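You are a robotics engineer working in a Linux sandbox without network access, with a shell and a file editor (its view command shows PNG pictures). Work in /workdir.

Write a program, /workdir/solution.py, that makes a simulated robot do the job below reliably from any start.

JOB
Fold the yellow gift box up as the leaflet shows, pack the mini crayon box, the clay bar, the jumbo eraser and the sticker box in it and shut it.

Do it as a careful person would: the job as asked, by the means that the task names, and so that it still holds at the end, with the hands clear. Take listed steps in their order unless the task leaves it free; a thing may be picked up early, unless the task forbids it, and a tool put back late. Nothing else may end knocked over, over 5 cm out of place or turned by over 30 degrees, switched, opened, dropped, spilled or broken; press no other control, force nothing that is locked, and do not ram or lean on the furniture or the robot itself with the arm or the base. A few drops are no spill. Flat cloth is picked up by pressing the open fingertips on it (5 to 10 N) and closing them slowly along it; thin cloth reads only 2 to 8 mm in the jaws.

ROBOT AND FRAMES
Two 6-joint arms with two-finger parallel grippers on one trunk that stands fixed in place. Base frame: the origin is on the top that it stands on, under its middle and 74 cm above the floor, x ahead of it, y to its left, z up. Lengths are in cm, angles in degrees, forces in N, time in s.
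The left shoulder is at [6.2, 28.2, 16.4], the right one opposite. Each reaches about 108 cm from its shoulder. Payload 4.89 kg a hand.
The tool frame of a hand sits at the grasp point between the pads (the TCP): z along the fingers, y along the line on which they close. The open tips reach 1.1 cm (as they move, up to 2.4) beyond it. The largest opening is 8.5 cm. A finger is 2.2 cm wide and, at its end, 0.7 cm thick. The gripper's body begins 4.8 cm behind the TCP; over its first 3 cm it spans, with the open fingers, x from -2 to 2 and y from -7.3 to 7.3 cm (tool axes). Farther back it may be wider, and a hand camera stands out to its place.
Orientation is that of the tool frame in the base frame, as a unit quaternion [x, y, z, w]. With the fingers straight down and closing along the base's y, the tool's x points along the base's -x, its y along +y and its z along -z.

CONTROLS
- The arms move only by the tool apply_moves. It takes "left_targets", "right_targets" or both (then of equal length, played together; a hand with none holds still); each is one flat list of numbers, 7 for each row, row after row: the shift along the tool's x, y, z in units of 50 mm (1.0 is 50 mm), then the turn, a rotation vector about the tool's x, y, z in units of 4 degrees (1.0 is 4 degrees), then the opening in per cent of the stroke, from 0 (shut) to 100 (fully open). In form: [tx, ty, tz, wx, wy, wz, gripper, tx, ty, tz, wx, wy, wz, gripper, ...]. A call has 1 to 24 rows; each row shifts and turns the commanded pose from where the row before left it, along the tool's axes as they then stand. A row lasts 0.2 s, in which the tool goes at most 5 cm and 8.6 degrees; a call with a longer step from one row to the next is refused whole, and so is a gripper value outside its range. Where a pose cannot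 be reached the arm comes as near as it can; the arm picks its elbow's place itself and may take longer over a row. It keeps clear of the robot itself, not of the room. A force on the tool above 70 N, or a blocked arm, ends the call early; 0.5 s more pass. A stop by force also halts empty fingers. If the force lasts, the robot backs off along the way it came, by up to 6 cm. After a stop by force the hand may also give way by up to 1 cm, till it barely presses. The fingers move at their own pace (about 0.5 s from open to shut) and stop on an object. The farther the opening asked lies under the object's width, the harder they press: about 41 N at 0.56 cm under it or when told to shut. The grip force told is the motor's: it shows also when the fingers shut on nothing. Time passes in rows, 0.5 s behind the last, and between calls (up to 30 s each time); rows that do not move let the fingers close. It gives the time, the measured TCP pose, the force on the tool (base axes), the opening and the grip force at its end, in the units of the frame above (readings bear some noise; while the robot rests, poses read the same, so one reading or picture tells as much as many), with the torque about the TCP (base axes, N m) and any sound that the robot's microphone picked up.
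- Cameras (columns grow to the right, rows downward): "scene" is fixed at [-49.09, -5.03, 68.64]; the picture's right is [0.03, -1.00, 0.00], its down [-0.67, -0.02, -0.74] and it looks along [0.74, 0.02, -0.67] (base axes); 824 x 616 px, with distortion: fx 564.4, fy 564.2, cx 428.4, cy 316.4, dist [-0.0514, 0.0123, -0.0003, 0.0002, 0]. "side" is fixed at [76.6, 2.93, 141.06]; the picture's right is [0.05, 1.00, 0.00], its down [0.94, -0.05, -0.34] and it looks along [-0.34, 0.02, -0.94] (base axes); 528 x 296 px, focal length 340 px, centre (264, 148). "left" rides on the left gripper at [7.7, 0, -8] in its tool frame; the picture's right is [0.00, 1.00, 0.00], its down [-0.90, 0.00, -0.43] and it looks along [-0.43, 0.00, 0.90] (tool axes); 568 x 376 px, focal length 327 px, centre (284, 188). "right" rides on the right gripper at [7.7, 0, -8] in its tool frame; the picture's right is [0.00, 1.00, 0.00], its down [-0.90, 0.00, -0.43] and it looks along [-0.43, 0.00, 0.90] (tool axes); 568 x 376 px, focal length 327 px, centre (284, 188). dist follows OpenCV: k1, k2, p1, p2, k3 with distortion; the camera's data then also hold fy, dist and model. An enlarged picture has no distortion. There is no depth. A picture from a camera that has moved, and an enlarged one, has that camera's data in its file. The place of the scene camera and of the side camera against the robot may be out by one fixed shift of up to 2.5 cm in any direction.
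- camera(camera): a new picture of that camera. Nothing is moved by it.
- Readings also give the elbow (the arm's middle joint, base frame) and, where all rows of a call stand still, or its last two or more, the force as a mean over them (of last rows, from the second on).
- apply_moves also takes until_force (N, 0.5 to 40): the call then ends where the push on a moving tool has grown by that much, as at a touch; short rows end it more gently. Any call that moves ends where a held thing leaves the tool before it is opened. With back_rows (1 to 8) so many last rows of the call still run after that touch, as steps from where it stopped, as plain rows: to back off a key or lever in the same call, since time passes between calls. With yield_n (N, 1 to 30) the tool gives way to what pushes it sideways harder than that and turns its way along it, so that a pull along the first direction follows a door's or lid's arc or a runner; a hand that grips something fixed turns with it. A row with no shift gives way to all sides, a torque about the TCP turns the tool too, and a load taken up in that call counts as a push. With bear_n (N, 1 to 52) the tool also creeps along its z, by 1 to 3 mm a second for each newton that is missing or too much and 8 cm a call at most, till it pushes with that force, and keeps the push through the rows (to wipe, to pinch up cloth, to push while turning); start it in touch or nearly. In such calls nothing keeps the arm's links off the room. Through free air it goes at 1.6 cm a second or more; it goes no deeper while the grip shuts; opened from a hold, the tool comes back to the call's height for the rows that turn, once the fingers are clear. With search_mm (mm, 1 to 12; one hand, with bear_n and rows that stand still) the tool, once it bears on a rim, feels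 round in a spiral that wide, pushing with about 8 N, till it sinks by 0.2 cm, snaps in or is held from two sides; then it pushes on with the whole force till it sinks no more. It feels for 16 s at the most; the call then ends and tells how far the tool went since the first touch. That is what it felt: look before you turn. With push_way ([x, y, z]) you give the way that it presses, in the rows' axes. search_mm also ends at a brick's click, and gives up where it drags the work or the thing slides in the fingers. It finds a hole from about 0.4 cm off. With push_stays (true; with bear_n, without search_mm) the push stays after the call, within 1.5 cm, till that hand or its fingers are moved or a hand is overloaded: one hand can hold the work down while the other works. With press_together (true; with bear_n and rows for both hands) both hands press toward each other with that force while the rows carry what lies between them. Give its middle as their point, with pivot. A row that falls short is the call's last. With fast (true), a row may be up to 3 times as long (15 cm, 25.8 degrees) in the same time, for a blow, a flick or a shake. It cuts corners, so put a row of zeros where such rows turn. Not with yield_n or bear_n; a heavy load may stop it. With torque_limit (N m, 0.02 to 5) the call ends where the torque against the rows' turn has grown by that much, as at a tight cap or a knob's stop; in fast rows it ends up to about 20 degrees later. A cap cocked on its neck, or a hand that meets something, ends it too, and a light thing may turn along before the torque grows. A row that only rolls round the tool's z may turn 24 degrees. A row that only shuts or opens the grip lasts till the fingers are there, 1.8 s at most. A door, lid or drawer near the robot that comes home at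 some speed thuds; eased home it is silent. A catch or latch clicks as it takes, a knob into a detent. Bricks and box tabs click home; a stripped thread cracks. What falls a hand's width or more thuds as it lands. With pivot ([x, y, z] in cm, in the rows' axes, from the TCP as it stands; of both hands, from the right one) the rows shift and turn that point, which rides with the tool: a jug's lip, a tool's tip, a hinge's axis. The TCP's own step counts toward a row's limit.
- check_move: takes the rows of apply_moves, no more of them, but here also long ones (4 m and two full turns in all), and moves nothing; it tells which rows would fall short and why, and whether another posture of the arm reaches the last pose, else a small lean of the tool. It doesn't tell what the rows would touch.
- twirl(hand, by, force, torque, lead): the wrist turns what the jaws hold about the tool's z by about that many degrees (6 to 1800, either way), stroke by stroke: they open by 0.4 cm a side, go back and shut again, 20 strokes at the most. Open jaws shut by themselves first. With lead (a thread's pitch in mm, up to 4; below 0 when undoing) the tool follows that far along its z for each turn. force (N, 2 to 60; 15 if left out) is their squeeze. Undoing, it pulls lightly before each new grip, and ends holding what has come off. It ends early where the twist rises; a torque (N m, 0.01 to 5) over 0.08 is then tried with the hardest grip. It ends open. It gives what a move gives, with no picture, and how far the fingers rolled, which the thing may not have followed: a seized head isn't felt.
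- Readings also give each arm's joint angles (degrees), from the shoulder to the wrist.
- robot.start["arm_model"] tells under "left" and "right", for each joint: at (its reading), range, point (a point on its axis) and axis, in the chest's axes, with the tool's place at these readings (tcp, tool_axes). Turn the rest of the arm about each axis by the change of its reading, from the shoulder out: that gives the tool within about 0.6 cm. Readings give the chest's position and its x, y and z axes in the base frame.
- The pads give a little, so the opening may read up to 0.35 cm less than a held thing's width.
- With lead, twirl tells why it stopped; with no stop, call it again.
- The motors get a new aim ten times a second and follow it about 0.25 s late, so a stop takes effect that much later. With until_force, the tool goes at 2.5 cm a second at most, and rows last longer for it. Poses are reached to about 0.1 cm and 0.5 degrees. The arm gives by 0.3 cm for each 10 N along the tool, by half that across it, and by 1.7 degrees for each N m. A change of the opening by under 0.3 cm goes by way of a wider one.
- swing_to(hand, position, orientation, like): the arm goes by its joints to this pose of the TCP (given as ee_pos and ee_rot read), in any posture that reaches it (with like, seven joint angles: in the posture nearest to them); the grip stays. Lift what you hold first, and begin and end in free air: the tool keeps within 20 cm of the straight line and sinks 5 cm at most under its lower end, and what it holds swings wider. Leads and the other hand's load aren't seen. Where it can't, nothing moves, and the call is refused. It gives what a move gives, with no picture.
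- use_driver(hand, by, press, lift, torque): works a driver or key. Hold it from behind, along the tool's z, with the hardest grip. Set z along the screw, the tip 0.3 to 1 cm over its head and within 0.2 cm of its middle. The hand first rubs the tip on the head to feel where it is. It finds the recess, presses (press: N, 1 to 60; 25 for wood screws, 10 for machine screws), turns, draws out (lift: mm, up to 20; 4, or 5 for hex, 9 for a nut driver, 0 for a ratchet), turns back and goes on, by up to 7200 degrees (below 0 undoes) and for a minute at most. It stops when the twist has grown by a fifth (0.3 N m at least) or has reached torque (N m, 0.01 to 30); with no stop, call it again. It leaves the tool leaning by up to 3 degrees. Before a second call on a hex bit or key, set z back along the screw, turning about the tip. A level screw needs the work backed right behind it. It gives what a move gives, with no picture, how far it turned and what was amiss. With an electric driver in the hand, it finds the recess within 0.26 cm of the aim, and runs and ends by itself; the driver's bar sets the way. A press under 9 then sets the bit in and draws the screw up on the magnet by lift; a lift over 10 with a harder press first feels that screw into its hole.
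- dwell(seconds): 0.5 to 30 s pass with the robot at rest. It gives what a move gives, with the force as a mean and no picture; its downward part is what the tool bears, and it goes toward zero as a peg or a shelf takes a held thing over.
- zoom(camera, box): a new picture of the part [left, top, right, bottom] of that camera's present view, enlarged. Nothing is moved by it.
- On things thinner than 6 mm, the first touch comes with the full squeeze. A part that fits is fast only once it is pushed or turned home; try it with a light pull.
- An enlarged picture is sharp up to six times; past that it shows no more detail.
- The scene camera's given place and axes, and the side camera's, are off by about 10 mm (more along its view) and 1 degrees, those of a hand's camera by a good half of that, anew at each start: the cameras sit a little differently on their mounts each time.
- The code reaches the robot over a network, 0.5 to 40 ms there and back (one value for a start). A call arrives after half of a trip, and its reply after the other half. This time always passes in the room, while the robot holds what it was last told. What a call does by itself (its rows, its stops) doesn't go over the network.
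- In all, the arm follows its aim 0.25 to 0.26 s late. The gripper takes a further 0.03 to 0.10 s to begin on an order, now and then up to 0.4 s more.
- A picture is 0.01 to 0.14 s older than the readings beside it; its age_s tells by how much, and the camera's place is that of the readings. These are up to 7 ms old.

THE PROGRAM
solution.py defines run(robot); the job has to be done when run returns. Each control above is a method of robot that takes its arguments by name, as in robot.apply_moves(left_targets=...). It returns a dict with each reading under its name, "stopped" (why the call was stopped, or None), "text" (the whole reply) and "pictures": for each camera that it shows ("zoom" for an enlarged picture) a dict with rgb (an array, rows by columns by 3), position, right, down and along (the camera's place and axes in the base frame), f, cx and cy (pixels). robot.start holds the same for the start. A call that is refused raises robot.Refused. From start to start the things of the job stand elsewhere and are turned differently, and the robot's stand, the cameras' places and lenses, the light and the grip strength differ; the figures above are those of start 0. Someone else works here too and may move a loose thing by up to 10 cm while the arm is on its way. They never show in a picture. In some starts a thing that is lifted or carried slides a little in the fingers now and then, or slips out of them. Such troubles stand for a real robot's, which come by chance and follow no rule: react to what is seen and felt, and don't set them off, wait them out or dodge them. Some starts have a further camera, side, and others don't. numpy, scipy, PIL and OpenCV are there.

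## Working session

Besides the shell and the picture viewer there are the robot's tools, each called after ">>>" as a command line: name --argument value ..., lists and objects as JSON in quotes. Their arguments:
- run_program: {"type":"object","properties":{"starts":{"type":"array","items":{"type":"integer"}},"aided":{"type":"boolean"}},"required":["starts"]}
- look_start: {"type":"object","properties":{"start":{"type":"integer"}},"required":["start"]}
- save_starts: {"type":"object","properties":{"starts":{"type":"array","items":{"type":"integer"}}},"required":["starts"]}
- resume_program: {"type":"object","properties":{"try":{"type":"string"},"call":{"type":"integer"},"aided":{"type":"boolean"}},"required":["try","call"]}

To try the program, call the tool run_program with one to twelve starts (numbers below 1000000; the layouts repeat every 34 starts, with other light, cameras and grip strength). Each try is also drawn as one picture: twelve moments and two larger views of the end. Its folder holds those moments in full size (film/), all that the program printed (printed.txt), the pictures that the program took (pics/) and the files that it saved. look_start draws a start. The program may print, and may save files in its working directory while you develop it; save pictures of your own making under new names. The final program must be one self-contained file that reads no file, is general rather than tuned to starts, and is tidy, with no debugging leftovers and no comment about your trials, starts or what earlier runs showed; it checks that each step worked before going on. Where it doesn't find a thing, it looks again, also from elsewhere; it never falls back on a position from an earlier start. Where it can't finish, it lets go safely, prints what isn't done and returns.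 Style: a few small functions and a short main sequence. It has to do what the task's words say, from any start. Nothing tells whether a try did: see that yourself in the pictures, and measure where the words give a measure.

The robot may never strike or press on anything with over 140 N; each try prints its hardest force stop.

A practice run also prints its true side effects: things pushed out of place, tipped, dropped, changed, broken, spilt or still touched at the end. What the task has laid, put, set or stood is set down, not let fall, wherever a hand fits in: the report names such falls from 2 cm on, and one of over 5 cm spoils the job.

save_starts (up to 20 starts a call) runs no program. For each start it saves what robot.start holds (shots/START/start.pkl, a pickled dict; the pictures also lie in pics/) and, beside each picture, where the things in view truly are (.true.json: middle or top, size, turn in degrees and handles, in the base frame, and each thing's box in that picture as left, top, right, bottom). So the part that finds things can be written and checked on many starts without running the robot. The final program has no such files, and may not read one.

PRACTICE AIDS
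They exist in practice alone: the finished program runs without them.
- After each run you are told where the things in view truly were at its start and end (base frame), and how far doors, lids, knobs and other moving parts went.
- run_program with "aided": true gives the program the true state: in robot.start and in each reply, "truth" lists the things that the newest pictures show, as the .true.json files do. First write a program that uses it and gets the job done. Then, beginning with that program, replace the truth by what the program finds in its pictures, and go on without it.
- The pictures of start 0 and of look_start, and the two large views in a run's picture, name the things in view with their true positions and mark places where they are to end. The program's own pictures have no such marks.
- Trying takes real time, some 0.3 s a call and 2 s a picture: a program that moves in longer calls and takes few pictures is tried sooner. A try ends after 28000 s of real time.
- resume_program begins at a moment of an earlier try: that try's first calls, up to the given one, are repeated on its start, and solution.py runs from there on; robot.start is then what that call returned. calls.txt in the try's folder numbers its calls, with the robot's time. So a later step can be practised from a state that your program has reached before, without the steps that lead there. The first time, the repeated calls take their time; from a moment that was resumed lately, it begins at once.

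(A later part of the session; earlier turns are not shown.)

View /workdir/runs/067_start123/film.png

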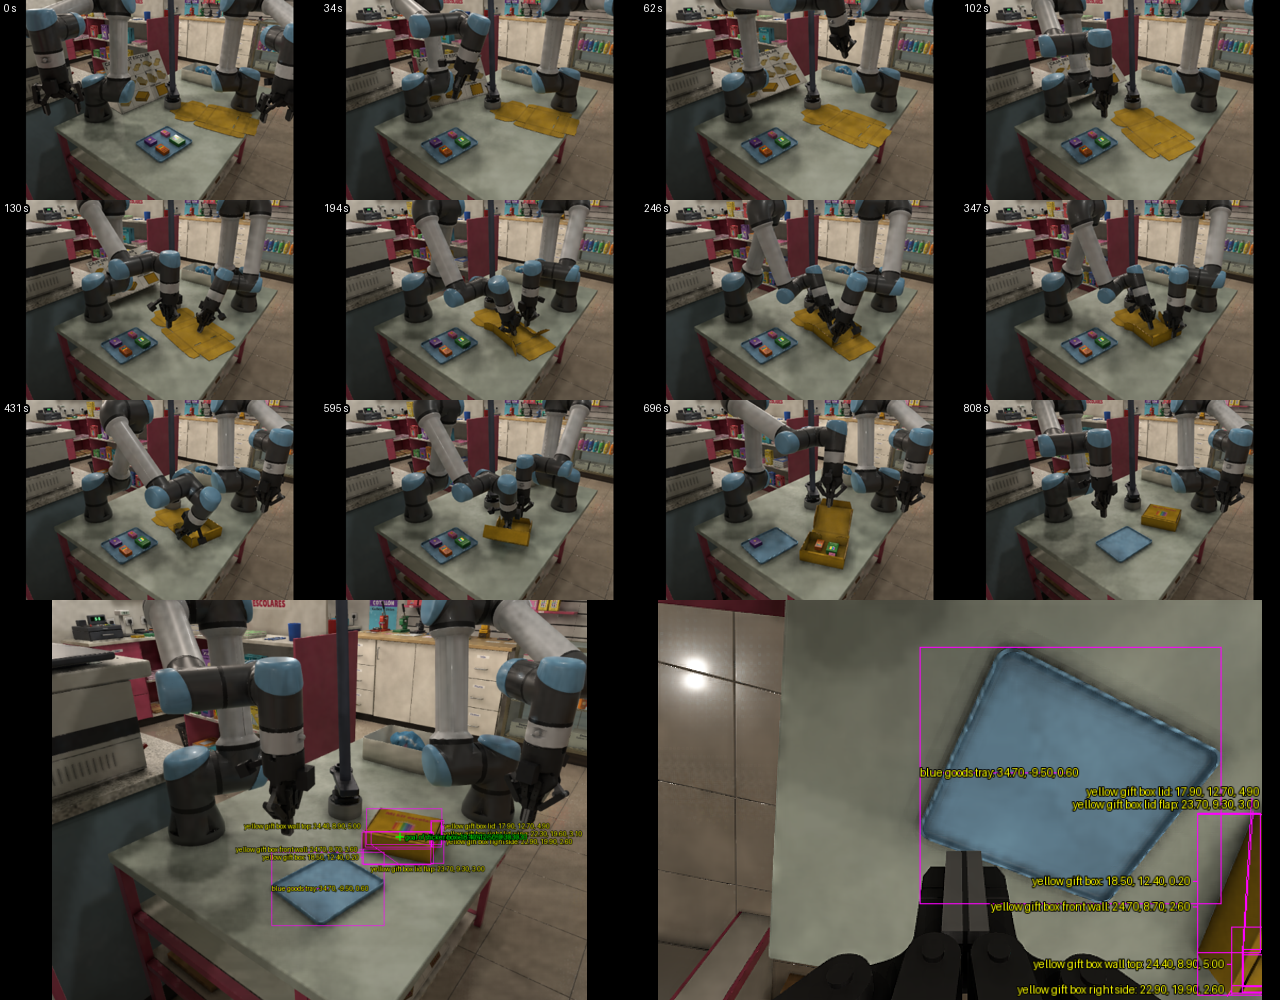

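```bash
cd /workdir && ls && wc -l src/*.py && ls runs/067_start123 && ls runs/067_start123/film
```

```text
cmrows.pkl
col.py
dev.py
ed.py
fitcol.py
kin.py
lay.py
leaf.py
lg.sh
lib.py
lib0.py
lib_aided.py
mk.sh
mont.py
o1.py
o2.py
o3.py
o4.py
pics
res.sh
runs
shots
sm.sh
solution.py
src
src_044
src_052
src_054
src_057
src_063
src_064
src_067
start0
survey.py
t1.py
t2.py
t3.py
t4.py
t_roll.py
t_settle.py
t_side.py
tr.py
util.py
vt.py
  218 src/a_base.py
  204 src/b_vision.py
  379 src/c_moves.py
  159 src/d_pack.py
  960 total
calls.txt
film
film.png
log.txt
moves.txt
pics
printed.txt
solution.py
states.txt
00_0s.png
01_34s.png
02_62s.png
03_102s.png
04_130s.png
05_194s.png
06_246s.png
07_347s.png
08_431s.png
09_595s.png
10_696s.png
11_808s.png
```

```bash
cd /workdir && cat src/a_base.py
```

```text
"""Fold the flat gift box as its leaflet shows, pack the four goods and shut it.

Lengths are in cm and angles in degrees. In the box's own frame u points from the
middle of the base panel to the front wall, v to the left of that and z up.
"""
import re
from collections import namedtuple
from contextlib import suppress
from functools import partial

import cv2
import numpy as np
from scipy.optimize import least_squares
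from scipy.spatial.transform import Rotation

UP = np.array([0.0, 0.0, 1.0])
STROKE = 8.5
GIVE = .03  # cm for each newton along the tool


class Trouble(Exception):
    """A step did not work."""


def need(condition, complaint):
    if not condition:
        raise Trouble(complaint)


# ---------------------------------------------------------------- geometry

def unit(angle):
    return np.array([np.cos(np.radians(angle)), np.sin(np.radians(angle)), 0.0])


def wrap(angle, middle=0.0, period=360.0):
    return (angle - middle + period / 2) % period - period / 2 + middle


def about(axis, angle):
    return Rotation.from_rotvec(np.multiply(axis, angle), degrees=True).as_matrix()


def stance(yaw, towards=0.0, lean=0.0):
    """Fingers down, camera on the side opposite to yaw, wrist leaning towards a direction."""
    return about(unit(towards + 90), lean) @ about(UP, yaw) @ np.diag([-1.0, 1.0, -1.0])


def yaw_and_lean(rotation):
    """The inverse of stance, with the lean as a rotation vector."""
    axis = np.cross(UP, -rotation[:, 2])
    lean = axis / (np.linalg.norm(axis) + 1e-12) * np.degrees(np.arccos(np.clip(-rotation[2, 2], -1, 1)))
    back = -(about(lean, -1) @ rotation)[:, 0]
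    return np.degrees(np.arctan2(back[1], back[0])), lean


def tip_length(opening):
    """How far the fingertips reach beyond the TCP."""
    return np.interp(opening / STROKE, [0, .15, .3, .5, .75, 1], [2.39, 2.45, 2.4, 2.22, 1.79, 1.1])


def lowest_corner(rotation):
    """The point of the shut fingertips that touches a level face first, in tool axes."""
    drop = -rotation[2, :2]
    return np.sign(drop) * (abs(drop) > .02) * [1.1, .42]


class Frame:
    """Where a thing lies on the table."""

    def __init__(self, x, y, angle):
        self.pose = np.array([x, y, angle], float)
        self.origin, self.angle, self.axes = np.array([x, y, 0.0]), angle, about(UP, angle)

    def world(self, points):
        return self.origin + np.asarray(points, float) @ self.axes.T

    def local(self, points):
        return (np.asarray(points, float) - self.origin) @ self.axes

    def moved(self, u, v):
        return Frame(*self.world([u, v, 0])[:2], self.angle)

    def reach(self, point, rotation, opening=0.0, spot=(0, 0)):
        """The waypoint that puts a spot of the fingertips (tool x, y) on a point of this frame."""
        rotation = self.axes @ rotation
        return self.world(point) - rotation @ [*spot, tip_length(opening)], rotation, opening


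# ---------------------------------------------------------------- arms

class Arm:
    """One arm. A waypoint is (TCP position, rotation matrix, opening)."""

    def __init__(self, robot, name, middle_yaw, rest):
        self.robot, self.name, self.middle_yaw, self.rest_pose = robot, name, middle_yaw, rest
        self.reply = robot.start
        self.aim = (*self.pose(), min(STROKE, self.gap()))
        self.headroom, self.heard, self.holding = 9.0, '', False

    def pose(self):
        return (np.array(self.reply[self.name + '_ee_pos']),
                Rotation.from_quat(self.reply[self.name + '_ee_rot']).as_matrix())

    def force(self):
        return np.array(self.reply[self.name + '_ft_force'])

    def gap(self):
        return self.reply[self.name + '_finger_gap']

    def tip(self, spot=(0, 0)):
        position, rotation = self.pose()
        return position + rotation @ [*spot, tip_length(self.aim[2])]

    def rows(self, path, step, turn):
        """Cut a path into rows for apply_moves, each with the waypoint at which it ends."""
        position, rotation, _ = self.aim
        for goal, facing, opening in path:
            swing = Rotation.from_matrix(rotation.T @ facing).as_rotvec(degrees=True)
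            count = int(np.ceil(max(np.linalg.norm(goal - position) / step, np.linalg.norm(swing) / turn, 1e-3)))
            shift, swing = (goal - position) / count, swing / count
            for _ in range(count):
                row = [*(rotation.T @ shift / 5), *(swing / 4), np.clip(opening / STROKE * 100, 0, 100)]
                position, rotation = position + shift, rotation @ about(swing, 1)
                yield row, (position, rotation, opening)

    def follow(self, path, step=4.5, turn=8.0, **options):
        """Go along the waypoints. With until_force, tells whether the hand touched something."""
        rows = list(self.rows(path, step, turn))
        for first in range(0, len(rows), 24):
            batch = rows[first:first + 24]
            targets = [float(number) for row, _ in batch for number in row]
            self.reply = self.robot.apply_moves(**{self.name + '_targets': targets}, **options)
            self.aim = batch[-1][1]
            self.heard += str(self.reply.get('heard', ''))
            short = 'out of reach' in self.reply['text']
            free = first + 24 >= len(rows) and np.linalg.norm(self.force()) < 1.6
            if free or short or self.reply['stopped'] or 'bear_n' in options:
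                self.aim = (*self.pose(), self.aim[2])
            need(not short, f'the {self.name} arm cannot reach its pose')
            if 'left the tool' in str(self.reply['stopped']) and not self.holding:  # card slid off a finger
                done = first + int(re.search(r'row (\d+)', self.reply['stopped'])[1])
                return self.follow([waypoint for _, waypoint in rows[done:]], step, turn, **options)
            if self.reply['stopped']:
                need('until_force' in options, f'the {self.name} hand was stopped ({self.reply["stopped"]})')
                return True
        return False

    def shift(self, by, **options):
        return self.follow([(self.aim[0] + by, *self.aim[1:])], **options)

    def grip(self, opening):
        self.holding = False
        self.follow([(*self.aim[:2], opening)] * 2)

    def check_hold(self, name, thinnest, thickest):
        self.holding = thinnest < self.gap() < thickest
        need(self.holding, f'the {name} is not in the jaws')

    def wait(self, seconds):
        self.reply = self.robot.dwell(seconds=seconds)

    def allow_for_load(self):
        """The arm gives under a load, so its aim lies that much lower than the hand."""
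        self.aim = (self.pose()[0] - UP * self.force()[2] * GIVE, *self.aim[1:])

    def rise(self, further=0.0):
        lift = self.headroom + further - self.tip()[2]
        if lift > .3:
            self.shift(UP * lift)

    def travel(self, waypoint):
        """A straight move through free air, with the wrist turning the way its joint allows."""
        (yaw0, lean0), (yaw1, lean1) = yaw_and_lean(self.aim[1]), yaw_and_lean(waypoint[1])
        yaw0, yaw1 = wrap(yaw0, self.middle_yaw), wrap(yaw1, self.middle_yaw)
        start, way = self.aim[0], waypoint[0] - self.aim[0]
        count = int(np.ceil(max(np.hypot(yaw1 - yaw0, np.linalg.norm(lean1 - lean0)) / 7.5, np.linalg.norm(way) / 4.4, 1)))
        self.follow([(start + way * t, about(lean0 + (lean1 - lean0) * t, 1) @ stance(yaw0 + (yaw1 - yaw0) * t),
                      waypoint[2]) for t in np.arange(1, count + 1) / count])

    def approach(self, waypoint):
        """Rise, pass over everything and come straight down on the waypoint, slowly at the end for accuracy."""
        position, rotation, opening = waypoint
        self.rise()
        self.travel((position + UP * max(0, self.headroom + 2.4 - position[2]), rotation, opening))
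        self.follow([(position + UP * above, rotation, opening) for above in (2, 1.5, 1, .6, .3, 0)], step=3)

    def turn_elbow_up(self):
        """An arm that faces backwards with its elbow down stands up, turns about its foot and bends forwards."""
        side, facing = 1 if self.name == 'left' else -1, self.reply[self.name + '_joint angles'][0]
        for turn, shoulder, elbow in ((facing, -25, 50), (0, -25, 50), (0, 0, 90)) if facing < -80 else ():
            up, ahead, _ = 42.5 * unit(shoulder) + 39.2 * unit(shoulder + elbow)
            position = [6, side * 42, up - 7.8] + about(UP, -side * turn) @ [ahead + 10, -side * 13.4, 0]
            self.reply = self.robot.swing_to(hand=self.name, position=position.tolist(), orientation=[0, 1, 0, 0],
                                             like=[turn, shoulder, 0, elbow, shoulder + elbow, 90, turn])
            self.aim = (*self.pose(), self.aim[2])

    def rest(self):
        self.rise()
        if np.linalg.norm(self.aim[0] - self.rest_pose[0]) > 1:
            self.travel(self.rest_pose)

    def let_go(self):
        self.holding = False
        if self.gap() > self.aim[2] + .15:
            self.grip(self.gap() + 2)
        self.rise(5)

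    def bear(self, newtons, stay=True):
        self.follow([self.aim] * 4, bear_n=newtons, push_stays=stay, push_way=list(self.aim[1].T @ -UP))

    def hold(self, frame, point, rotation, newtons, spot=None, stay=True):
        """Press the shut fingertips on a point and keep them there."""
        spot = lowest_corner(rotation) if spot is None else spot
        self.approach(frame.reach(np.add(point, UP * .8), rotation, 0, spot))
        self.shift(UP * -1.7, step=.25, until_force=2)
        self.bear(newtons, stay)
        need(abs(self.tip(spot)[2] - point[2]) < .6, f'the {self.name} hand did not come to bear on the card')
```

```bash
cd /workdir && cat src/c_moves.py
```

```text
# ---------------------------------------------------------------- making room

PARKING = (34, -25)
FOLDING_PLACE = Frame(30, 6, 25)
PACKING_PLACE = Frame(42, -1.5, -25)
FINISHING_PLACE = np.array([7, 19, 0])
LEFT_OUT_OF_THE_WAY = (np.array([58, 32, 34]), stance(0), 0)
PIVOT = np.array([-13, 0, 0])
KEEP_AWAY = [(0, 0, 14), (-3.4, 9.4, 14), (6.5, 28.2, 11.5), (6, 42, 16)]  # the camera post and the left arm: x, y, radius


class Rig:
    """Both arms, the eye, and where the box and the tray were last seen."""

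    def __init__(self, robot):
        self.left = Arm(robot, 'left', -40, (np.array([42, 30, 20]), stance(-60), 0))
        self.right = Arm(robot, 'right', 50, (np.array([40, -18, 20]), stance(60), 0))
        self.eye = Eye(self.right)
        self.box = self.tray = self.tray_home = self.last_look = None

    def keep_above(self, height):
        self.left.headroom = self.right.headroom = height

    def find_tray(self, near, height=36, yaws=(75,), learn=False):
        self.tray = self.eye.find(TRAY, range(0, 180, 4), *[(*near[:2], height, yaw) for yaw in yaws], learn=learn)

    def find_box(self, shape, over, height, yaw=90, tilt=20):
        """Clear the view and find the box anew from above a point of its middle line."""
        self.last_look = (shape, over, height, yaw, tilt)
        self.right.rise()
        self.left.rest()
        place = (*self.box.world([over, 0, 0])[:2], height, self.box.angle + yaw)
        self.box = self.eye.find(shape, self.box.angle + np.arange(-56, 57, 4), place, tilt=tilt)

    def find_open_box(self):
        self.find_box(RIM, 1, 32, 180, 14)

    def sees_card(self, *points):
        return self.eye.sees_card(self.box, *points)


def survey(rig):
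    rig.left.turn_elbow_up()
    rig.left.travel(LEFT_OUT_OF_THE_WAY)
    rig.right.turn_elbow_up()
    rig.eye.look(39, -8, 48, 75, 20)
    rig.eye.balance_on_table()
    rig.find_tray((39, -8), 48)
    rig.find_tray(rig.tray.origin, yaws=(-70, 75), learn=True)


def slide_tray(rig, goal):
    """Pinch the tray's rim and slide it to a frame. Its own place is where it was first taken."""
    rig.find_tray(rig.tray.origin)
    arm, tray = rig.right, rig.tray
    side = round((wrap(tray.angle, 45, 90) - tray.angle) / 90) * 90
    rim, rotation = unit(side) * [9.8, 8.3, 0] + UP * .65, stance(wrap(tray.angle + side + 90, 50, 180) - tray.angle)
    arm.approach(tray.reach(rim + UP * 1.2, rotation, 2.4))
    need(not arm.follow([tray.reach(rim, rotation, 2.4)], step=.5, until_force=12), 'a finger lands on the tray')
    arm.grip(0)
    arm.check_hold('rim of the tray', .12, .6)
    rig.tray_home = rig.tray_home or tray
    rig.tray = Frame(*goal.pose[:2], wrap(goal.angle, tray.angle, 180))
    arm.follow([rig.tray.reach(rim + UP * .03, rotation)], step=2)
    arm.grip(2.4)
    rig.find_tray(goal.origin)
    need(np.linalg.norm(goal.origin - rig.tray.origin) < 2 and abs(wrap(goal.angle - rig.tray.angle, 0, 180)) < 10,
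         'the tray is not where it was put')


def park_tray(rig):
    slide_tray(rig, Frame(*PARKING, rig.tray.angle))


def drag_blank(arm, box, way, turn):
    """Drag the flat box with the fingertips, from a point that leaves them room to slip and helps it turn."""
    distance = np.linalg.norm(way)
    heading = way @ box.axes / distance

    def merit(choice):
        point, length = choice
        x, y, _ = box.world(point)
        crowding = max(radius - np.hypot(max(x - x0, 0), y - y0) for x0, y0, radius in KEEP_AWAY)
        room = min(cv2.pointPolygonTest(np.float32(BLANK.outline), tuple(end[:2]), True)
                   for end in (point, point + heading * length * .55))
        lever = point - [-4, 0, 0]
        return (length - 10 * max(crowding, 0) - 10 * max(1.8 - room, 0) - .1 * np.linalg.norm(lever)
                - .3 * abs(np.cross(lever, heading)[2] - turn / 3))
    point, length = max(((np.array([u, v, .3]), min(length, distance))
                         for u in range(-24, 16) for v in range(-11, 12) for length in (4, 8, 12)), key=merit)
    arm.hold(box, point, stance(60 - box.angle, -30 - box.angle, 25), 12)
    arm.shift(way / distance * length * 1.25, step=1, bear_n=12, push_way=list(arm.aim[1].T @ -UP))


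def turn_blank(arm, box, by):
    """Push the side edge of the inner wall round; the flat box turns about the back wall."""
    side = np.sign(by)

    def at(angle, v, z):
        point = PIVOT + about(UP, angle) @ ([15.3, -side * v, z] - PIVOT)
        return box.reach(point, stance(angle), 0, (0, .42 * side))
    arm.approach(at(0, 9.5, .9))
    over_table = arm.follow([at(0, 9.5, -.4)], step=.2, until_force=3)
    arm.follow([at(angle, 8.1, -.07 if over_table else -.4) for angle in np.linspace(0, by, int(abs(by) / 2) + 2)])
    arm.follow([at(by, 9, .3)])


def find_blank(rig, near, learn=False):
    """Look from as close to the left arm as the camera may go, tilted towards a point."""
    tilt = np.clip(18 + (near - [20, 12, 0]) @ unit(130), 10, 36)
    return rig.eye.find(BLANK, range(-150, 210, 4), (20, 12, 48, -50), tilt=tilt, learn=learn)


def place_blank(rig):
    """Bring the flat box to where both hands get at all its flaps."""
    rig.keep_above(3)
    box = find_blank(rig, np.array([8, 18, 0]), learn=True)
    for _ in range(10):
        turn = FOLDING_PLACE.angle - box.angle
        way = FOLDING_PLACE.world(PIVOT) - box.world(PIVOT) + [0, max(.16 * turn, -.03 * turn), 0]
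        past_shoulder = box.world([15.3, 9.5, 0])[0] - 22.5
        way[0] = max(way[0], 2.5 - past_shoulder)
        if abs(turn) <= 4 and np.linalg.norm(way) <= 1.5:
            rig.keep_above(9)
            places = [(*box.world([-4, v, 0])[:2], 40, box.angle + yaw) for v, yaw in ((2, -90), (-2, 90))]
            rig.box = rig.eye.find(BLANK, [box.angle], *places, learn=True)
            return
        rig.right.rest()
        if abs(turn) > 4 and np.linalg.norm(way) < 4 and past_shoulder > 0:
            turn_blank(rig.right, box, np.clip(turn * 1.1, -40, 40))
        else:
            drag_blank(rig.right, box, way, turn)
        rig.right.rest()
        box = find_blank(rig, box.world([-6, 0, 0]))
    raise Trouble('the flat box does not come to the folding place')


# ---------------------------------------------------------------- folding

def flap_point(hinge, inward, radius, angle, behind):
    """The point at a radius from the hinge on a flap folded by an angle, somewhat behind the middle of the card."""
    cos, sin, _ = unit(angle)
    return [*hinge, .15] - unit(inward) * (radius * cos + behind * sin) + UP * (radius * sin - behind * cos)


def raise_flap(arm, box, hinge, inward, length, angle, seconds=7):
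    """Prise a flat flap up by its edge, get behind it and press it over. It springs back to 0.6 of that angle."""
    push, error = box.axes @ unit(inward), 0.0

    def at(radius, fold, lift=0.0):
        point = flap_point(hinge, inward, radius, fold, .17) + unit(inward) * error + UP * lift
        return box.reach(point, stance(inward), 0, (-1.1, 0))

    def come_beside_edge():
        arm.follow([at(length + 1.2, 0, .4), at(length + .8, 0, .25)], step=.3)
        arm.follow([at(length + .4, 0, .12)], step=.2)
        arm.allow_for_load()

    def meets_edge(depth):
        arm.follow([at(length - depth, 0, .11)], step=.15)
        return -arm.force() @ push > 5

    def prise(bite):
        arm.follow([at(length - bite, 0, .11)]
                   + [at(length - bite, fold) for fold in (.2, *np.linspace(3, 72, 13))], step=.6)
        held = np.linalg.norm(arm.force()) > 2.2
        arm.follow([at(length + .5, 72), at(length + 1.2, 50), at(length + 1.2, 22)])
        return held
    arm.approach(at(length + 1.2, 0, 1))
    come_beside_edge()
    if meets_edge(.3) or meets_edge(.6):
        error = np.clip((arm.pose()[0] - at(length, 0)[0]) @ push, -.3, .3)
    if not prise(.5):
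        come_beside_edge()
        prise(.7)
    arm.follow([at(length, fold, -1.1) for fold in range(26, 78, 10)]
               + [at(length - 1.1, fold) for fold in np.linspace(84, angle, 8)])
    arm.wait(seconds)
    arm.follow([at(length - 1.1, fold) for fold in np.linspace(angle, angle * .4, 5)])
    arm.rise()


def fold_side(rig, side):
    holder, folder = (rig.left, rig.right)[::-side]
    rig.right.rest()
    holder.hold(rig.box, [0, -2 * side, .3], stance(180, 90, 25) if side < 0 else stance(0, -90, 20), 25)
    raise_flap(folder, rig.box, (-.5, side * 8.65), -90 * side, 4.75, 158)
    rig.find_box(STRIP, -4, 40)
    need(not rig.sees_card([9.5, side * 11.9, .3]), 'the side wall does not stand')


def fold_ear(arm, box, end, side, sweep):
    """Sweep an ear past square. The fingers push low and lean away, so that its side wall stays upright."""
    yaw = 180 if end > 0 else 0

    def at(angle, off=0.0, lift=0.0):
        along, outward = unit(angle) * [end, -side, 0], unit(90 - angle) * [end, side, 0]
        thickness = abs(outward) @ [1.1, .42, 0]
        point = [end * 6.8, side * 8.8, .85 + lift] + along * 3.8 + outward * (.15 + thickness + off)
        return box.reach(point, stance(yaw, np.degrees(np.arctan2(outward[1], outward[0])), 13))
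    arm.approach(at(-28, 1.3, .7))
    arm.follow([at(-28, .8)], step=.5)
    arm.follow([at(angle) for angle in np.linspace(-20, sweep, 18)])
    arm.wait(6)
    arm.follow([at(angle) for angle in np.linspace(sweep, sweep * .45, 6)])


def hold_base(rig):
    rig.right.hold(rig.box, [-4.5, 0, .3], stance(90, 180, 30), 25)


def fold_front_ears(rig):
    """They are left short of square, so that they will spring against the front wall and stay clear of the inner wall."""
    hold_base(rig)
    for side in (1, -1):
        fold_ear(rig.left, rig.box, 1, side, 138)
    rig.find_box(LID, -8, 38)
    need(not rig.sees_card([12.4, 10.1, .3], [12.4, -10.1, .3]), 'a front ear is not folded in')


def raise_front_wall(rig):
    """Pinch the inner wall and carry it on an arc, so that the crease at the base breaks."""
    arm, box = rig.left, rig.box
    if rig.sees_card([10, -7.2, 8.5], [9, -7.3, 7.5]):
        return
    hold_base(rig)
    raise_flap(arm, box, (12, 0), 180, 5.3, 100, seconds=3)

    def at(wall, inner, along=2.7, opening=0.0):
        u, z, _ = [7.15, .15, 0] + unit(wall) * 4.8 + unit(inner) * along
        return box.reach([u, 0, z], stance(-90, 0, 90 - inner), opening)
    arm.travel(at(0, 62, 8, 3.6))
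    arm.follow([at(0, 62, opening=3.6)], step=1.5)
    arm.follow([at(0, 62)] * 2)
    arm.check_hold('inner wall', .1, .7)
    arm.follow([at(wall, 62 + wall * .48) for wall in np.linspace(7.5, 90, 12)], step=.6, turn=4)
    arm.wait(5)
    arm.check_hold('inner wall', .1, 1)
    arm.follow([at(wall, 105) for wall in (80, 70, 60)])
    arm.grip(3.6)
    arm.follow([at(60, 105, 7, 3.6)])
    rig.find_box(LID, -8, 38)


def jaw(box, u, z, lean, opening, finger=-1):
    """Jaws that close along u, left of the middle, with the pad of the rear (-1) or front (1) finger at a point."""
    return box.reach([u, 3.5, z], stance(-90, 0, lean), opening, (0, finger * opening / 2))


# The rear finger's u and z, and the lean. The front finger brings the front wall upright meanwhile.
ROLL = [(11.8, 7.6, 40), (10.6, 7.55, 40), (7.8, 8.1, 40), (5.7, 7.9, 40), (4.4, 6.9, 41), (4, 5.5, 35),
        (3.9, 3.8, 27), (4.4, 2.2, 10), (4.5, 1.4, 3)]


def roll_inner_wall(arm, box):
    """Roll the inner wall over the ears and pinch it against the front wall."""
    arm.travel(jaw(box, 12.5, 11.5, 40, 4.3))
    arm.follow([jaw(box, 12.3, 9, 40, 4.3)], step=.5)
    jammed = arm.follow([jaw(box, *waypoint, 4.3) for waypoint in ROLL], step=.5, turn=3, until_force=40)
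    need(not jammed, 'the inner wall jams on an ear')

    def outside(lean, width, z):
        return jaw(box, 7.3 - 3.5 * np.sin(np.radians(lean)), z, lean, width, 1)
    arm.follow([outside(0, 3.2, 1.2), outside(-12, 3.6, 1.25)], step=.5, turn=4)
    arm.follow([(*outside(-12, 2.8, 1.25)[:2], 0)] * 3)
    for lean, z in ((-8, 1.35), (-4, 1.35), (0, 1.35), (-4, 1.5), (0, 1.6), (-4, 1.7), (0, 1.7), (-4, 1.8), (0, 1.8)):
        arm.follow([(*outside(lean, arm.gap(), z)[:2], 0)] * 2, turn=4)
        if lean == 0 and arm.gap() < 1.2:
            break
    need(.7 < arm.gap() < 1.2, 'the inner wall does not lie against the front wall')


def lock_inner_wall(rig):
    """Bear on the wall top while the jaws squeeze and ease the inner wall, till its tabs click into the base."""
    hold_base(rig)
    roll_inner_wall(rig.left, rig.box)
    rig.right.hold(rig.box, [6.7, -6, 5.3], stance(90, -90, 30), 15)
    for squeezes in range(8):
        rig.left.grip(1.25)
        if 'click' in rig.left.heard + rig.right.heard:
            break
        rig.right.bear(15 + squeezes % 3 * 6)
        rig.left.grip(0)
    else:
        raise Trouble('the tabs of the inner wall do not click in')
    rig.right.bear(30)
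    rig.left.grip(2.6)
    rig.find_box(LID, -8, 38)
    need(not rig.sees_card([10.6, 0, .3]), 'the front wall does not stand')


def fold_back_ears(rig):
    rig.right.rest()
    rig.left.hold(rig.box, [7.25, 0, 5.05], stance(180, 0, 20), 25)
    for side in (-1, 1):
        fold_ear(rig.right, rig.box, -1, side, 150)
    rig.find_box(LID, -1, 38)
    need(not rig.sees_card([-11.6, 9.7, .3], [-11.6, -9.7, .3]), 'a back ear is not folded in')


def side_grip(box, tipped, lean, opening=0.0):
    """The jaws on the right side wall, with the box tipped about its back crease."""
    return box.reach([-7.15, -8.65, .15] + about([0, -1, 0], tipped) @ [7.6, 0, 2], stance(180, 0, lean - tipped), opening)


def take_side_wall(arm, box, tipped, lean):
    position, rotation, opening = side_grip(box, tipped, lean, 3.4)
    arm.rise()
    arm.travel((position - rotation[:, 2] * 9, rotation, opening))
    arm.follow([(position, rotation, opening)], step=2)
    arm.follow([side_grip(box, tipped, lean)] * 2)
    arm.check_hold('side wall', .1, .6)


def leave_side_wall(arm):
    arm.grip(3.4)
    arm.shift(arm.aim[1][:, 2] * -9)


def hold_lid(rig):
    rig.left.hold(rig.box, [-20, 3, .3], stance(-150, 90, 25), 25)


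def fold_back_wall(rig):
    """Slide the box to the packing place and tip it up against its lid, which creases the back wall."""
    arm, ahead = rig.right, rig.box.moved(6, 0)
    take_side_wall(arm, rig.box, 0, 30)
    rig.box = box = PACKING_PLACE
    arm.follow([side_grip(Frame(*pose), 0, 30) for pose in np.linspace(ahead.pose, box.pose, 12)], step=2)
    hold_lid(rig)
    arm.follow([side_grip(box, tipped, 30) for tipped in np.linspace(5, 90, 18)])
    arm.wait(6)
    arm.follow([side_grip(box, tipped, 30) for tipped in np.linspace(85, 50, 8)])
    leave_side_wall(arm)
    rig.keep_above(17)
    rig.find_box(LID, -16, 40)
    need(rig.sees_card([-.5, -8, 12]), 'the back wall is not creased')


def look_at_lid(rig):
    rig.last_look = None
    rig.right.rise()
    rig.left.rest()
    rig.eye.look(*rig.box.world([-22, 0, 0])[:2], 40, rig.box.angle, 12)


def fold_right_lid_flap(rig):
    rig.right.rest()
    hold_lid(rig)
    raise_flap(rig.right, rig.box, (-20, -8.2), 90, 3.9, 160)
    look_at_lid(rig)
    need(not rig.sees_card([-20, -10.6, .3]), 'the flap does not stand')


def fold_left_lid_flap(rig):
    rig.right.hold(rig.box, [-17, -2, .3], stance(90, 0, 20), 30)
    raise_flap(rig.left, rig.box, (-20, 8.2), -90, 3.9, 160)
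    look_at_lid(rig)
    need(not rig.sees_card([-20, 10.6, .3]), 'the flap does not stand')


def fold_tuck(rig):
    """The tuck stays short of square, for its spring holds the lid shut."""
    rig.right.hold(rig.box, [-17, -2, .3], stance(90, 0, 20), 30)
    raise_flap(rig.left, rig.box, (-25.2, 2), 0, 3.9, 108)
    look_at_lid(rig)
    need(not rig.sees_card([-28.5, 0, .3]), 'the tuck does not stand')


def tip_back(rig):
    """Set the box down on its base, unless it has sunk back by itself and its lid stands up."""
    look_at_lid(rig)
    if not rig.sees_card([-18, 10.8, .3]):
        take_side_wall(rig.right, rig.box, 39, 39)
        rig.right.follow([side_grip(rig.box, tipped, 30 + tipped * 9 / 39) for tipped in np.linspace(39, 0, 8)])
        leave_side_wall(rig.right)
    rig.find_open_box()
```

```bash
cd /workdir && cat src/b_vision.py src/d_pack.py
```

```text
# ---------------------------------------------------------------- shapes and colours

def mirrored(half):
    return np.array(half + [(u, -v) for u, v in reversed(half)], float)


def oblong(length, width):
    return mirrored([(length / 2, width / 2), (-length / 2, width / 2)])


class Shape:
    """An anticlockwise outline at one height, and points with normals on those sides of it that show."""

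    def __init__(self, name, outline, height, colour, shows=lambda u, v: True):
        self.name, self.outline, self.height, self.colour = name, outline, height, colour
        points, normals = [], []
        for a, b in zip(outline, np.roll(outline, -1, axis=0)):
            length = np.linalg.norm(b - a)
            if shows(*(a + b) / 2):
                for along in np.arange(.6, length - .59, .6):
                    points.append([*(a + (b - a) * along / length), height])
                    normals.append([(b - a)[1] / length, (a - b)[0] / length, 0])
        self.points, self.normals = np.array(points), np.array(normals)


def yellow(rgb):
    """Above zero on the card."""
    return (np.minimum(rgb[..., 0], rgb[..., 1]) - rgb[..., 2]) / (rgb.sum(-1) + 20) - .16


def blue(rgb):
    """Above zero on the tray."""
    return (rgb[..., 2] - rgb[..., 0]) / (rgb.sum(-1) + 20) - .055


INNER_WALL_EDGE = [(17.4, 8.05), (12.6, 8.3)]
SIDE_EDGE = [(12.9, 8.85), (12.9, 12.2), (11.2, 13.25), (6.9, 13.25), (6.8, 13.45),
             (-6.8, 13.45), (-6.9, 13.25), (-10.4, 13.25), (-12.3, 12.15), (-12.3, 8.85)]
LID_EDGE = [(-12.5, 8.3), (-13.1, 9.6), (-14.6, 10.9), (-16.8, 12.1), (-22.95, 12.1), (-24.4, 8.3),
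            (-25.2, 8.3), (-25.2, 7.6), (-29.15, 6.5)]
BLANK = Shape('flat box', mirrored(INNER_WALL_EDGE + SIDE_EDGE + LID_EDGE), .3, yellow)
STRIP = Shape('box', BLANK.outline, .3, yellow, lambda u, v: not -12.6 < u < 14)
LID = Shape('lid', BLANK.outline, .3, yellow, lambda u, v: u < -12.6)
RIM = Shape('open box', oblong(14.6, 17.1), 5.0, yellow, lambda u, v: u > -1)
SHUT = Shape('shut box', oblong(14.6, 17.1), 5.1, yellow)
TRAY = Shape('tray', oblong(20, 17), 1.2, blue)

Good = namedtuple('Good', 'name length width hues place')
GOODS = [Good('mini crayon box', 6.0, 4.5, (105, 165), (-3.0, 2.6)),
         Good('clay bar', 5.5, 3.2, (3, 30), (-3.2, -3.3)),
         Good('jumbo eraser', 4.2, 2.6, (312, 355), (2.9, 3.2)),
         Good('sticker box', 4.5, 4.0, (245, 300), (2.7, -2.8))]
TABLE_TINT = np.array([.95, 1, .905])
FINGERS_IN_PICTURE = np.array([(228, 212), (340, 212), (355, 285), (425, 285), (530, 376), (38, 376), (143, 285), (213, 285)])


# ---------------------------------------------------------------- seeing

class View:
    """One picture of a hand camera. A mounting error is three shifts, three turns and a change of focal length."""

    def __init__(self, picture, balance):
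        self.picture = picture
        self.rgb = np.float32(picture['rgb'] * balance)
        cv2.fillPoly(self.rgb, [FINGERS_IN_PICTURE], (0, 0, 0))

    def camera(self, error):
        axes = np.array([self.picture[name] for name in ('right', 'down', 'along')], float).T
        return (self.picture['position'] + axes @ error[:3], axes @ about(error[3:6], 1),
                self.picture['f'] * (1 + error[6]), np.array([self.picture['cx'], self.picture['cy']]))

    def pixels(self, points, error):
        position, axes, focal, centre = self.camera(error)
        rays = (points - position) @ axes
        return centre + focal * rays[..., :2] / np.maximum(rays[..., 2:], 1e-3)

    def ground(self, pixels, height, error):
        position, axes, focal, centre = self.camera(error)
        rays = np.c_[(pixels - centre) / focal, np.ones(len(pixels))] @ axes.T
        return position + rays * (height - position[2]) / rays[:, 2:]

    def colours(self, points, error):
        """The colours at a two-dimensional array of points; black where they are not in view."""
        pixels = (self.pixels(points, error) - .5).astype(np.float32)
        return cv2.remap(self.rgb, pixels[..., 0], pixels[..., 1], cv2.INTER_LINEAR)


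def grid(centre, radius, height, pitch):
    steps = np.arange(-radius, radius + pitch / 2, pitch)
    x, y = np.meshgrid(centre[0] + steps, centre[1] + steps)
    return np.dstack([x, y, np.full_like(x, height)])


class Eye:
    """The right hand's camera. It learns its mounting error from the flat things of known size that it sees."""

    SPREAD = np.array([.5, .5, .5, .5, .5, .5, .005])

    def __init__(self, arm):
        self.arm, self.error, self.balance, self.sightings, self.view = arm, np.zeros(7), np.ones(3), [], None

    def look(self, x, y, height, yaw, tilt):
        """A picture from a camera position. At a tilt of 25 it looks straight down; less shows more behind the fingers."""
        rotation = stance(yaw, yaw, tilt)
        self.arm.rise()
        self.arm.travel((np.array([x, y, height]) - rotation @ [7.7, 0, -8], rotation, 0))
        self.arm.wait(.5)
        self.view = View(self.arm.robot.camera(camera=self.arm.name)['pictures'][self.arm.name], self.balance)
        return self.view

    def balance_on_table(self):
        """Take out the colour cast by the table, which fills most of the space between the arms."""
        rgb = self.view.colours(grid((22, -10), 18, 0, 1), self.error)
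        rgb = rgb[rgb[..., 1] > 30]
        self.balance = self.balance * TABLE_TINT / np.median(rgb / rgb[:, 1:2], axis=0)

    def search(self, view, shape, centre, angles):
        """The rough frame in which most of a shape's sides have its colour within and none without, or None."""
        pitch, half = .5, int(np.linalg.norm(shape.outline, axis=1).max() + 3) * 2
        points = grid(centre, 25 + half * pitch, shape.height, pitch)
        rgb = view.colours(points, self.error)
        votes = np.float32(np.where(shape.colour(rgb) > 0, 1, -1) * (rgb.max(-1) > 30))
        best = (.25, None)
        for angle in angles:
            pattern = np.zeros((2 * half + 1,) * 2, np.float32)
            for off in (-2, -1.5, -1, -.5, .5, 1, 1.5, 2):
                column, row, _ = np.int32(np.round(Frame(0, 0, angle).world(shape.points + off * shape.normals) / pitch)).T
                np.add.at(pattern, (row + half, column + half), -np.sign(off) / len(row) / 8)
            _, score, _, (column, row) = cv2.minMaxLoc(cv2.matchTemplate(votes, pattern, cv2.TM_CCORR))
            if score > best[0]:
                best = (score, Frame(*points[row + half, column + half, :2], angle))
        return best[1]

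    def edges(self, view, shape, frame, span):
        """Where the shape's sides really are in the picture: the indices of its points, and their pixels."""
        offsets = np.arange(-span - .5, span + .51, .05)
        lines = frame.world(shape.points[:, None] + offsets[:, None] * shape.normals[:, None])
        rgb = view.colours(lines, self.error)
        level, light = shape.colour(rgb), rgb.sum(-1)
        found, places = [], []
        for i in range(len(lines)):
            steps = [k for k in range(10, len(offsets) - 11) if level[i, k] > 0 >= level[i, k + 1]
                     and level[i, k - 10:k].min() > 0 > level[i, k + 2:k + 11].max()
                     and light[i, k + 10] > .6 * light[i, k - 10]]
            if steps:
                k = min(steps, key=lambda k: abs(offsets[k]))
                found.append(i)
                places.append(lines[i, k] + (lines[i, k + 1] - lines[i, k]) * level[i, k] / (level[i, k] - level[i, k + 1]))
        return found, view.pixels(np.reshape(places, (-1, 3)), self.error)

    @staticmethod
    def misfit(sighting, pose, error):
        shape, traces = sighting
        return np.concatenate([((Frame(*pose).local(view.ground(pixels, shape.height, error)) - shape.points[found])
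                                * shape.normals[found]).sum(1) for view, found, pixels in traces]) / .15

    def fit(self, views, shape, frame, learn=False):
        """The exact frame of a shape from a rough one, or None if it is not there."""
        for span in (1.6, .8, .4):
            sighting = (shape, [(view, *self.edges(view, shape, frame, span)) for view in views])
            if sum(len(found) for _, found, _ in sighting[1]) < .35 * len(shape.points):
                return None
            known = (self.sightings if learn else []) + [(sighting, frame.pose)]
            before, spread = (np.zeros(7), self.SPREAD) if learn else (self.error, self.SPREAD * 1e-3)

            def residuals(x):
                misfits = [self.misfit(seen, pose, before + x[:7] * spread)
                           for (seen, _), pose in zip(known, x[7:].reshape(-1, 3))]
                return np.concatenate([x[:7], *(.5 * m / (1 + m * m) ** .25 for m in misfits)])

            x = least_squares(residuals, np.r_[(self.error - before) / spread, np.ravel([pose for _, pose in known])]).x
            self.error, frame = before + x[:7] * spread, Frame(*x[-3:])
        if learn:
            self.sightings = self.sightings[-3:] + [(sighting, frame.pose)]
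        return frame

    def find(self, shape, angles, *places, tilt=20, learn=False):
        """The frame of a shape as seen from these camera places, or else from others near them."""
        for detour in ([0, 0, 0, 0], [3, -4, 7, 0], [7, 2, 4, -20]):
            views = [self.look(*np.add(place, detour), tilt) for place in places]
            frame = self.search(views[0], shape, places[0][:2], angles)
            frame = frame and self.fit(views, shape, frame, learn)
            if frame:
                return frame
        raise Trouble(f'the {shape.name} is not to be seen')

    def sees_card(self, frame, *points):
        """Whether the last picture shows card at any of these points."""
        return (yellow(self.view.colours(frame.world([points]), self.error)) > 0).any()

    def spot(self, good):
        """The frame of one of the goods, if the last picture shows all of its top."""
        points = grid(self.view.picture['position'], 22, 1.4, .1)
        hue, saturation, light = cv2.split(cv2.cvtColor(self.view.colours(points, self.error), cv2.COLOR_RGB2HSV))
        mask = np.uint8((good.hues[0] < hue) & (hue < good.hues[1]) & (saturation > .2) & (light > 25))
        mask = cv2.morphologyEx(mask, cv2.MORPH_OPEN, np.ones((3, 3)))
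        for contour in cv2.findContours(mask, cv2.RETR_EXTERNAL, cv2.CHAIN_APPROX_SIMPLE)[0]:
            (x, y), size, angle = cv2.minAreaRect(np.float32(points[contour[:, 0, 1], contour[:, 0, 0], :2]))
            excess = np.sort(size) - [good.width, good.length]
            if -.5 < excess.min() and excess.max() < .9:
                return Frame(x, y, angle + 90 * (size[0] < size[1]))
        return None


# ---------------------------------------------------------------- packing

def find_good(rig, good, *frames):
    """Look for one of the goods over each of these frames, from several sides because the wrappers gleam."""
    for aside in ([0, 0, 0], [6, 0, 0], [0, 6, 0], [0, -6, 0], [-4, 3, 0]):
        for frame in frames:
            rig.eye.look(*(frame.origin + aside)[:2], 34, 120, 14)
            found = rig.eye.spot(good)
            if found:
                return found
    raise Trouble(f'the {good.name} is not to be seen')


def lies_inside(good, frame, box):
    """Whether it lies clear of where the flaps of the lid come down."""
    corners = box.local(frame.world(np.c_[oblong(good.length, good.width), np.zeros(4)]))[:, :2]
    return (corners > [-7.3, -7.6]).all() and (corners < [5.8, 7.6]).all()


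def carry(arm, good, frame, box):
    """Take one of the goods by its long sides and set it down in the box."""
    grasp, rotation, _ = frame.reach([0, 0, .8], stance(wrap(frame.angle, 75, 180) - frame.angle), good.width)
    arm.approach((grasp + UP * 3, rotation, good.width + 2.2))
    need(not arm.shift(UP * -3, step=1, until_force=6), f'a finger lands beside the {good.name} on something')
    arm.grip(good.width - .7)
    arm.check_hold(good.name, good.width - .6, good.width + .6)
    goal, rotation, _ = box.reach([*good.place, .7], stance(180), good.width)
    try:
        arm.shift(UP * 5.8, step=2)
        arm.travel((goal + UP * 5.9, rotation, good.width - .7))
    finally:
        if arm.gap() > good.width - .5:
            arm.shift(UP * -6.4, step=.5, until_force=3)
        arm.grip(good.width + 1)


def pack(rig, good):
    carry(rig.right, good, find_good(rig, good, rig.tray, rig.box, rig.tray_home), rig.box)
    rig.find_open_box()
    frame = rig.eye.spot(good) or find_good(rig, good, rig.box, rig.tray)
    need(lies_inside(good, frame, rig.box), f'the {good.name} does not lie in its place')


# ---------------------------------------------------------------- shutting

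def lid_point(wall, lid, along, behind=.15):
    """The point (u, z) at a distance along the lid, for given folds of the back wall and the lid."""
    return (flap_point((-7.15, 0), 0, 4.85, wall, 0) + flap_point((0, 0), 0, along, wall + lid, behind) - UP * .15)[::2]


def swing_lid(arm, box):
    """Bring the lid over with the rear finger while the front finger steers the tuck in behind the front wall."""
    span = 3.5

    def at(point, lean, opening):
        return jaw(box, *point, lean, opening)

    def behind_edge(angle):
        bend = (angle - 32) / 11.6
        return lid_point(angle - bend, bend, 13.2) + [-.3, -1.6]

    def on_tuck(lid, tuck):
        ahead, below, _ = about(UP, tuck) @ [2.3, -.15, 0] + [0, .15, 0]
        back = np.sqrt(span ** 2 - below ** 2)
        return at(lid_point(90, lid, 13.2 + ahead - back), np.degrees(np.arctan2(below, back)) - 90 + lid, span)
    arm.rise()
    arm.travel(at(behind_edge(32) + [-2, 9], -15, 0))
    arm.follow([at(behind_edge(32) + [-2, 0], -15, 0)], step=3)
    arm.follow([at(behind_edge(angle), -3 - angle * .3, 0) for angle in np.linspace(32, 90, 9)]
               + [at(lid_point(90, lid, 11.3, .4), -35, 0) for lid in (12, 24, 36, 46)])
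    arm.follow([at(lid_point(90, 54, 11.3), -36, opening) for opening in np.linspace(0, span, 7)])
    arm.follow([on_tuck(lid, tuck) for lid, tuck in (
        (54, 45), (54, 60), (55, 75), (56, 90), (58, 103), (62, 110), (70, 110), (73, 107), (76, 103))], step=.6, turn=4)
    arm.follow([at(lid_point(90, lid, 10.3), lean, span) for lid, lean in ((77, 10), (82, -10), (90, -10))], step=.6, turn=4)


def shut(rig):
    """Shut the lid, then sight across it from behind to see that it stays down."""
    rig.right.hold(rig.box, [6.4, -5.5, 5.05], about([1, 0, 0], 15) @ stance(180, 0, 22), 18, spot=(-1.1, 0))
    swing_lid(rig.left, rig.box)
    rig.left.wait(8)
    rig.find_box(SHUT, 0, 36, 180, 14)
    rig.eye.look(*rig.box.world([-14, 0, 0])[:2], 24, rig.box.angle, -28)
    need(not rig.sees_card([7.3, 0, 6.2]), 'the lid does not stay shut')


def push_aside(rig):
    """Push the shut box back with open fingers till the tray's own place is free."""
    box, home = rig.box, rig.tray_home
    way = FINISHING_PLACE - box.origin
    stops = [box.origin + way * part for part in np.linspace(0, 1, 20)]
    stop = next((stop for stop in stops[10:] if np.linalg.norm(stop - home.origin) > 26), stops[-1])
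    heading = np.degrees(np.arctan2(-way[1], -way[0]))

    def at(frame, u):
        return frame.reach([u, 0, 2], stance(180, 0, 15), 7.5, (-1.1, 0))
    rig.right.approach(at(box, 9))
    rig.right.follow([at(box, 7.4), at(Frame(*stops[4][:2], heading), 7.4), at(Frame(*stop[:2], heading), 7.4),
                      at(Frame(*stop[:2], heading), 12)], step=1.5)
    rig.eye.look(*home.origin[:2], 36, 75, 20)
    need(not rig.eye.sees_card(home, *np.c_[oblong(16, 13), np.zeros(4)]), 'the box is in the way of the tray')


def return_tray(rig):
    slide_tray(rig, rig.tray_home)


# ---------------------------------------------------------------- the job

STEPS = [('find the tray', survey),
         ('slide the tray aside', park_tray),
         ('lay out the flat box', place_blank),
         ('raise the right side wall', partial(fold_side, side=-1)),
         ('raise the left side wall', partial(fold_side, side=1)),
         ('fold in the front ears', fold_front_ears),
         ('raise the front wall', raise_front_wall),
         ('lock the inner wall', lock_inner_wall),
         ('fold in the back ears', fold_back_ears),
         ('crease the back wall', fold_back_wall),
         ('fold the right flap of the lid', fold_right_lid_flap),
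         ('fold the left flap of the lid', fold_left_lid_flap),
         ('fold the tuck', fold_tuck),
         ('tip the box back', tip_back),
         *[(f'pack the {good.name}', partial(pack, good=good)) for good in GOODS],
         ('shut the lid', shut),
         ('push the box aside', push_aside),
         ('slide the tray back', return_tray)]


def attempt(rig, step, errors):
    """Do a step. If it fails, let go, find the box anew and try again. Tells whether it worked."""
    for _ in range(4):
        try:
            step(rig)
            return True
        except errors as error:
            print(f'Trouble: {error}.')
        for arm in (rig.left, rig.right):
            with suppress(*errors):
                arm.let_go()
        if rig.last_look:
            with suppress(*errors):
                rig.find_box(*rig.last_look)
    return False


def run(robot):
    rig, errors = Rig(robot), (Trouble, robot.Refused)
    for index, (_, step) in enumerate(STEPS):
        if not attempt(rig, step, errors):
            print('Not done: ' + ', '.join(name for name, _ in STEPS[index:]) + '.')
            break
    else:
        print('The box is folded, packed and shut.')
    for arm in (rig.left, rig.right):
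        with suppress(*errors):
            arm.rest()
```

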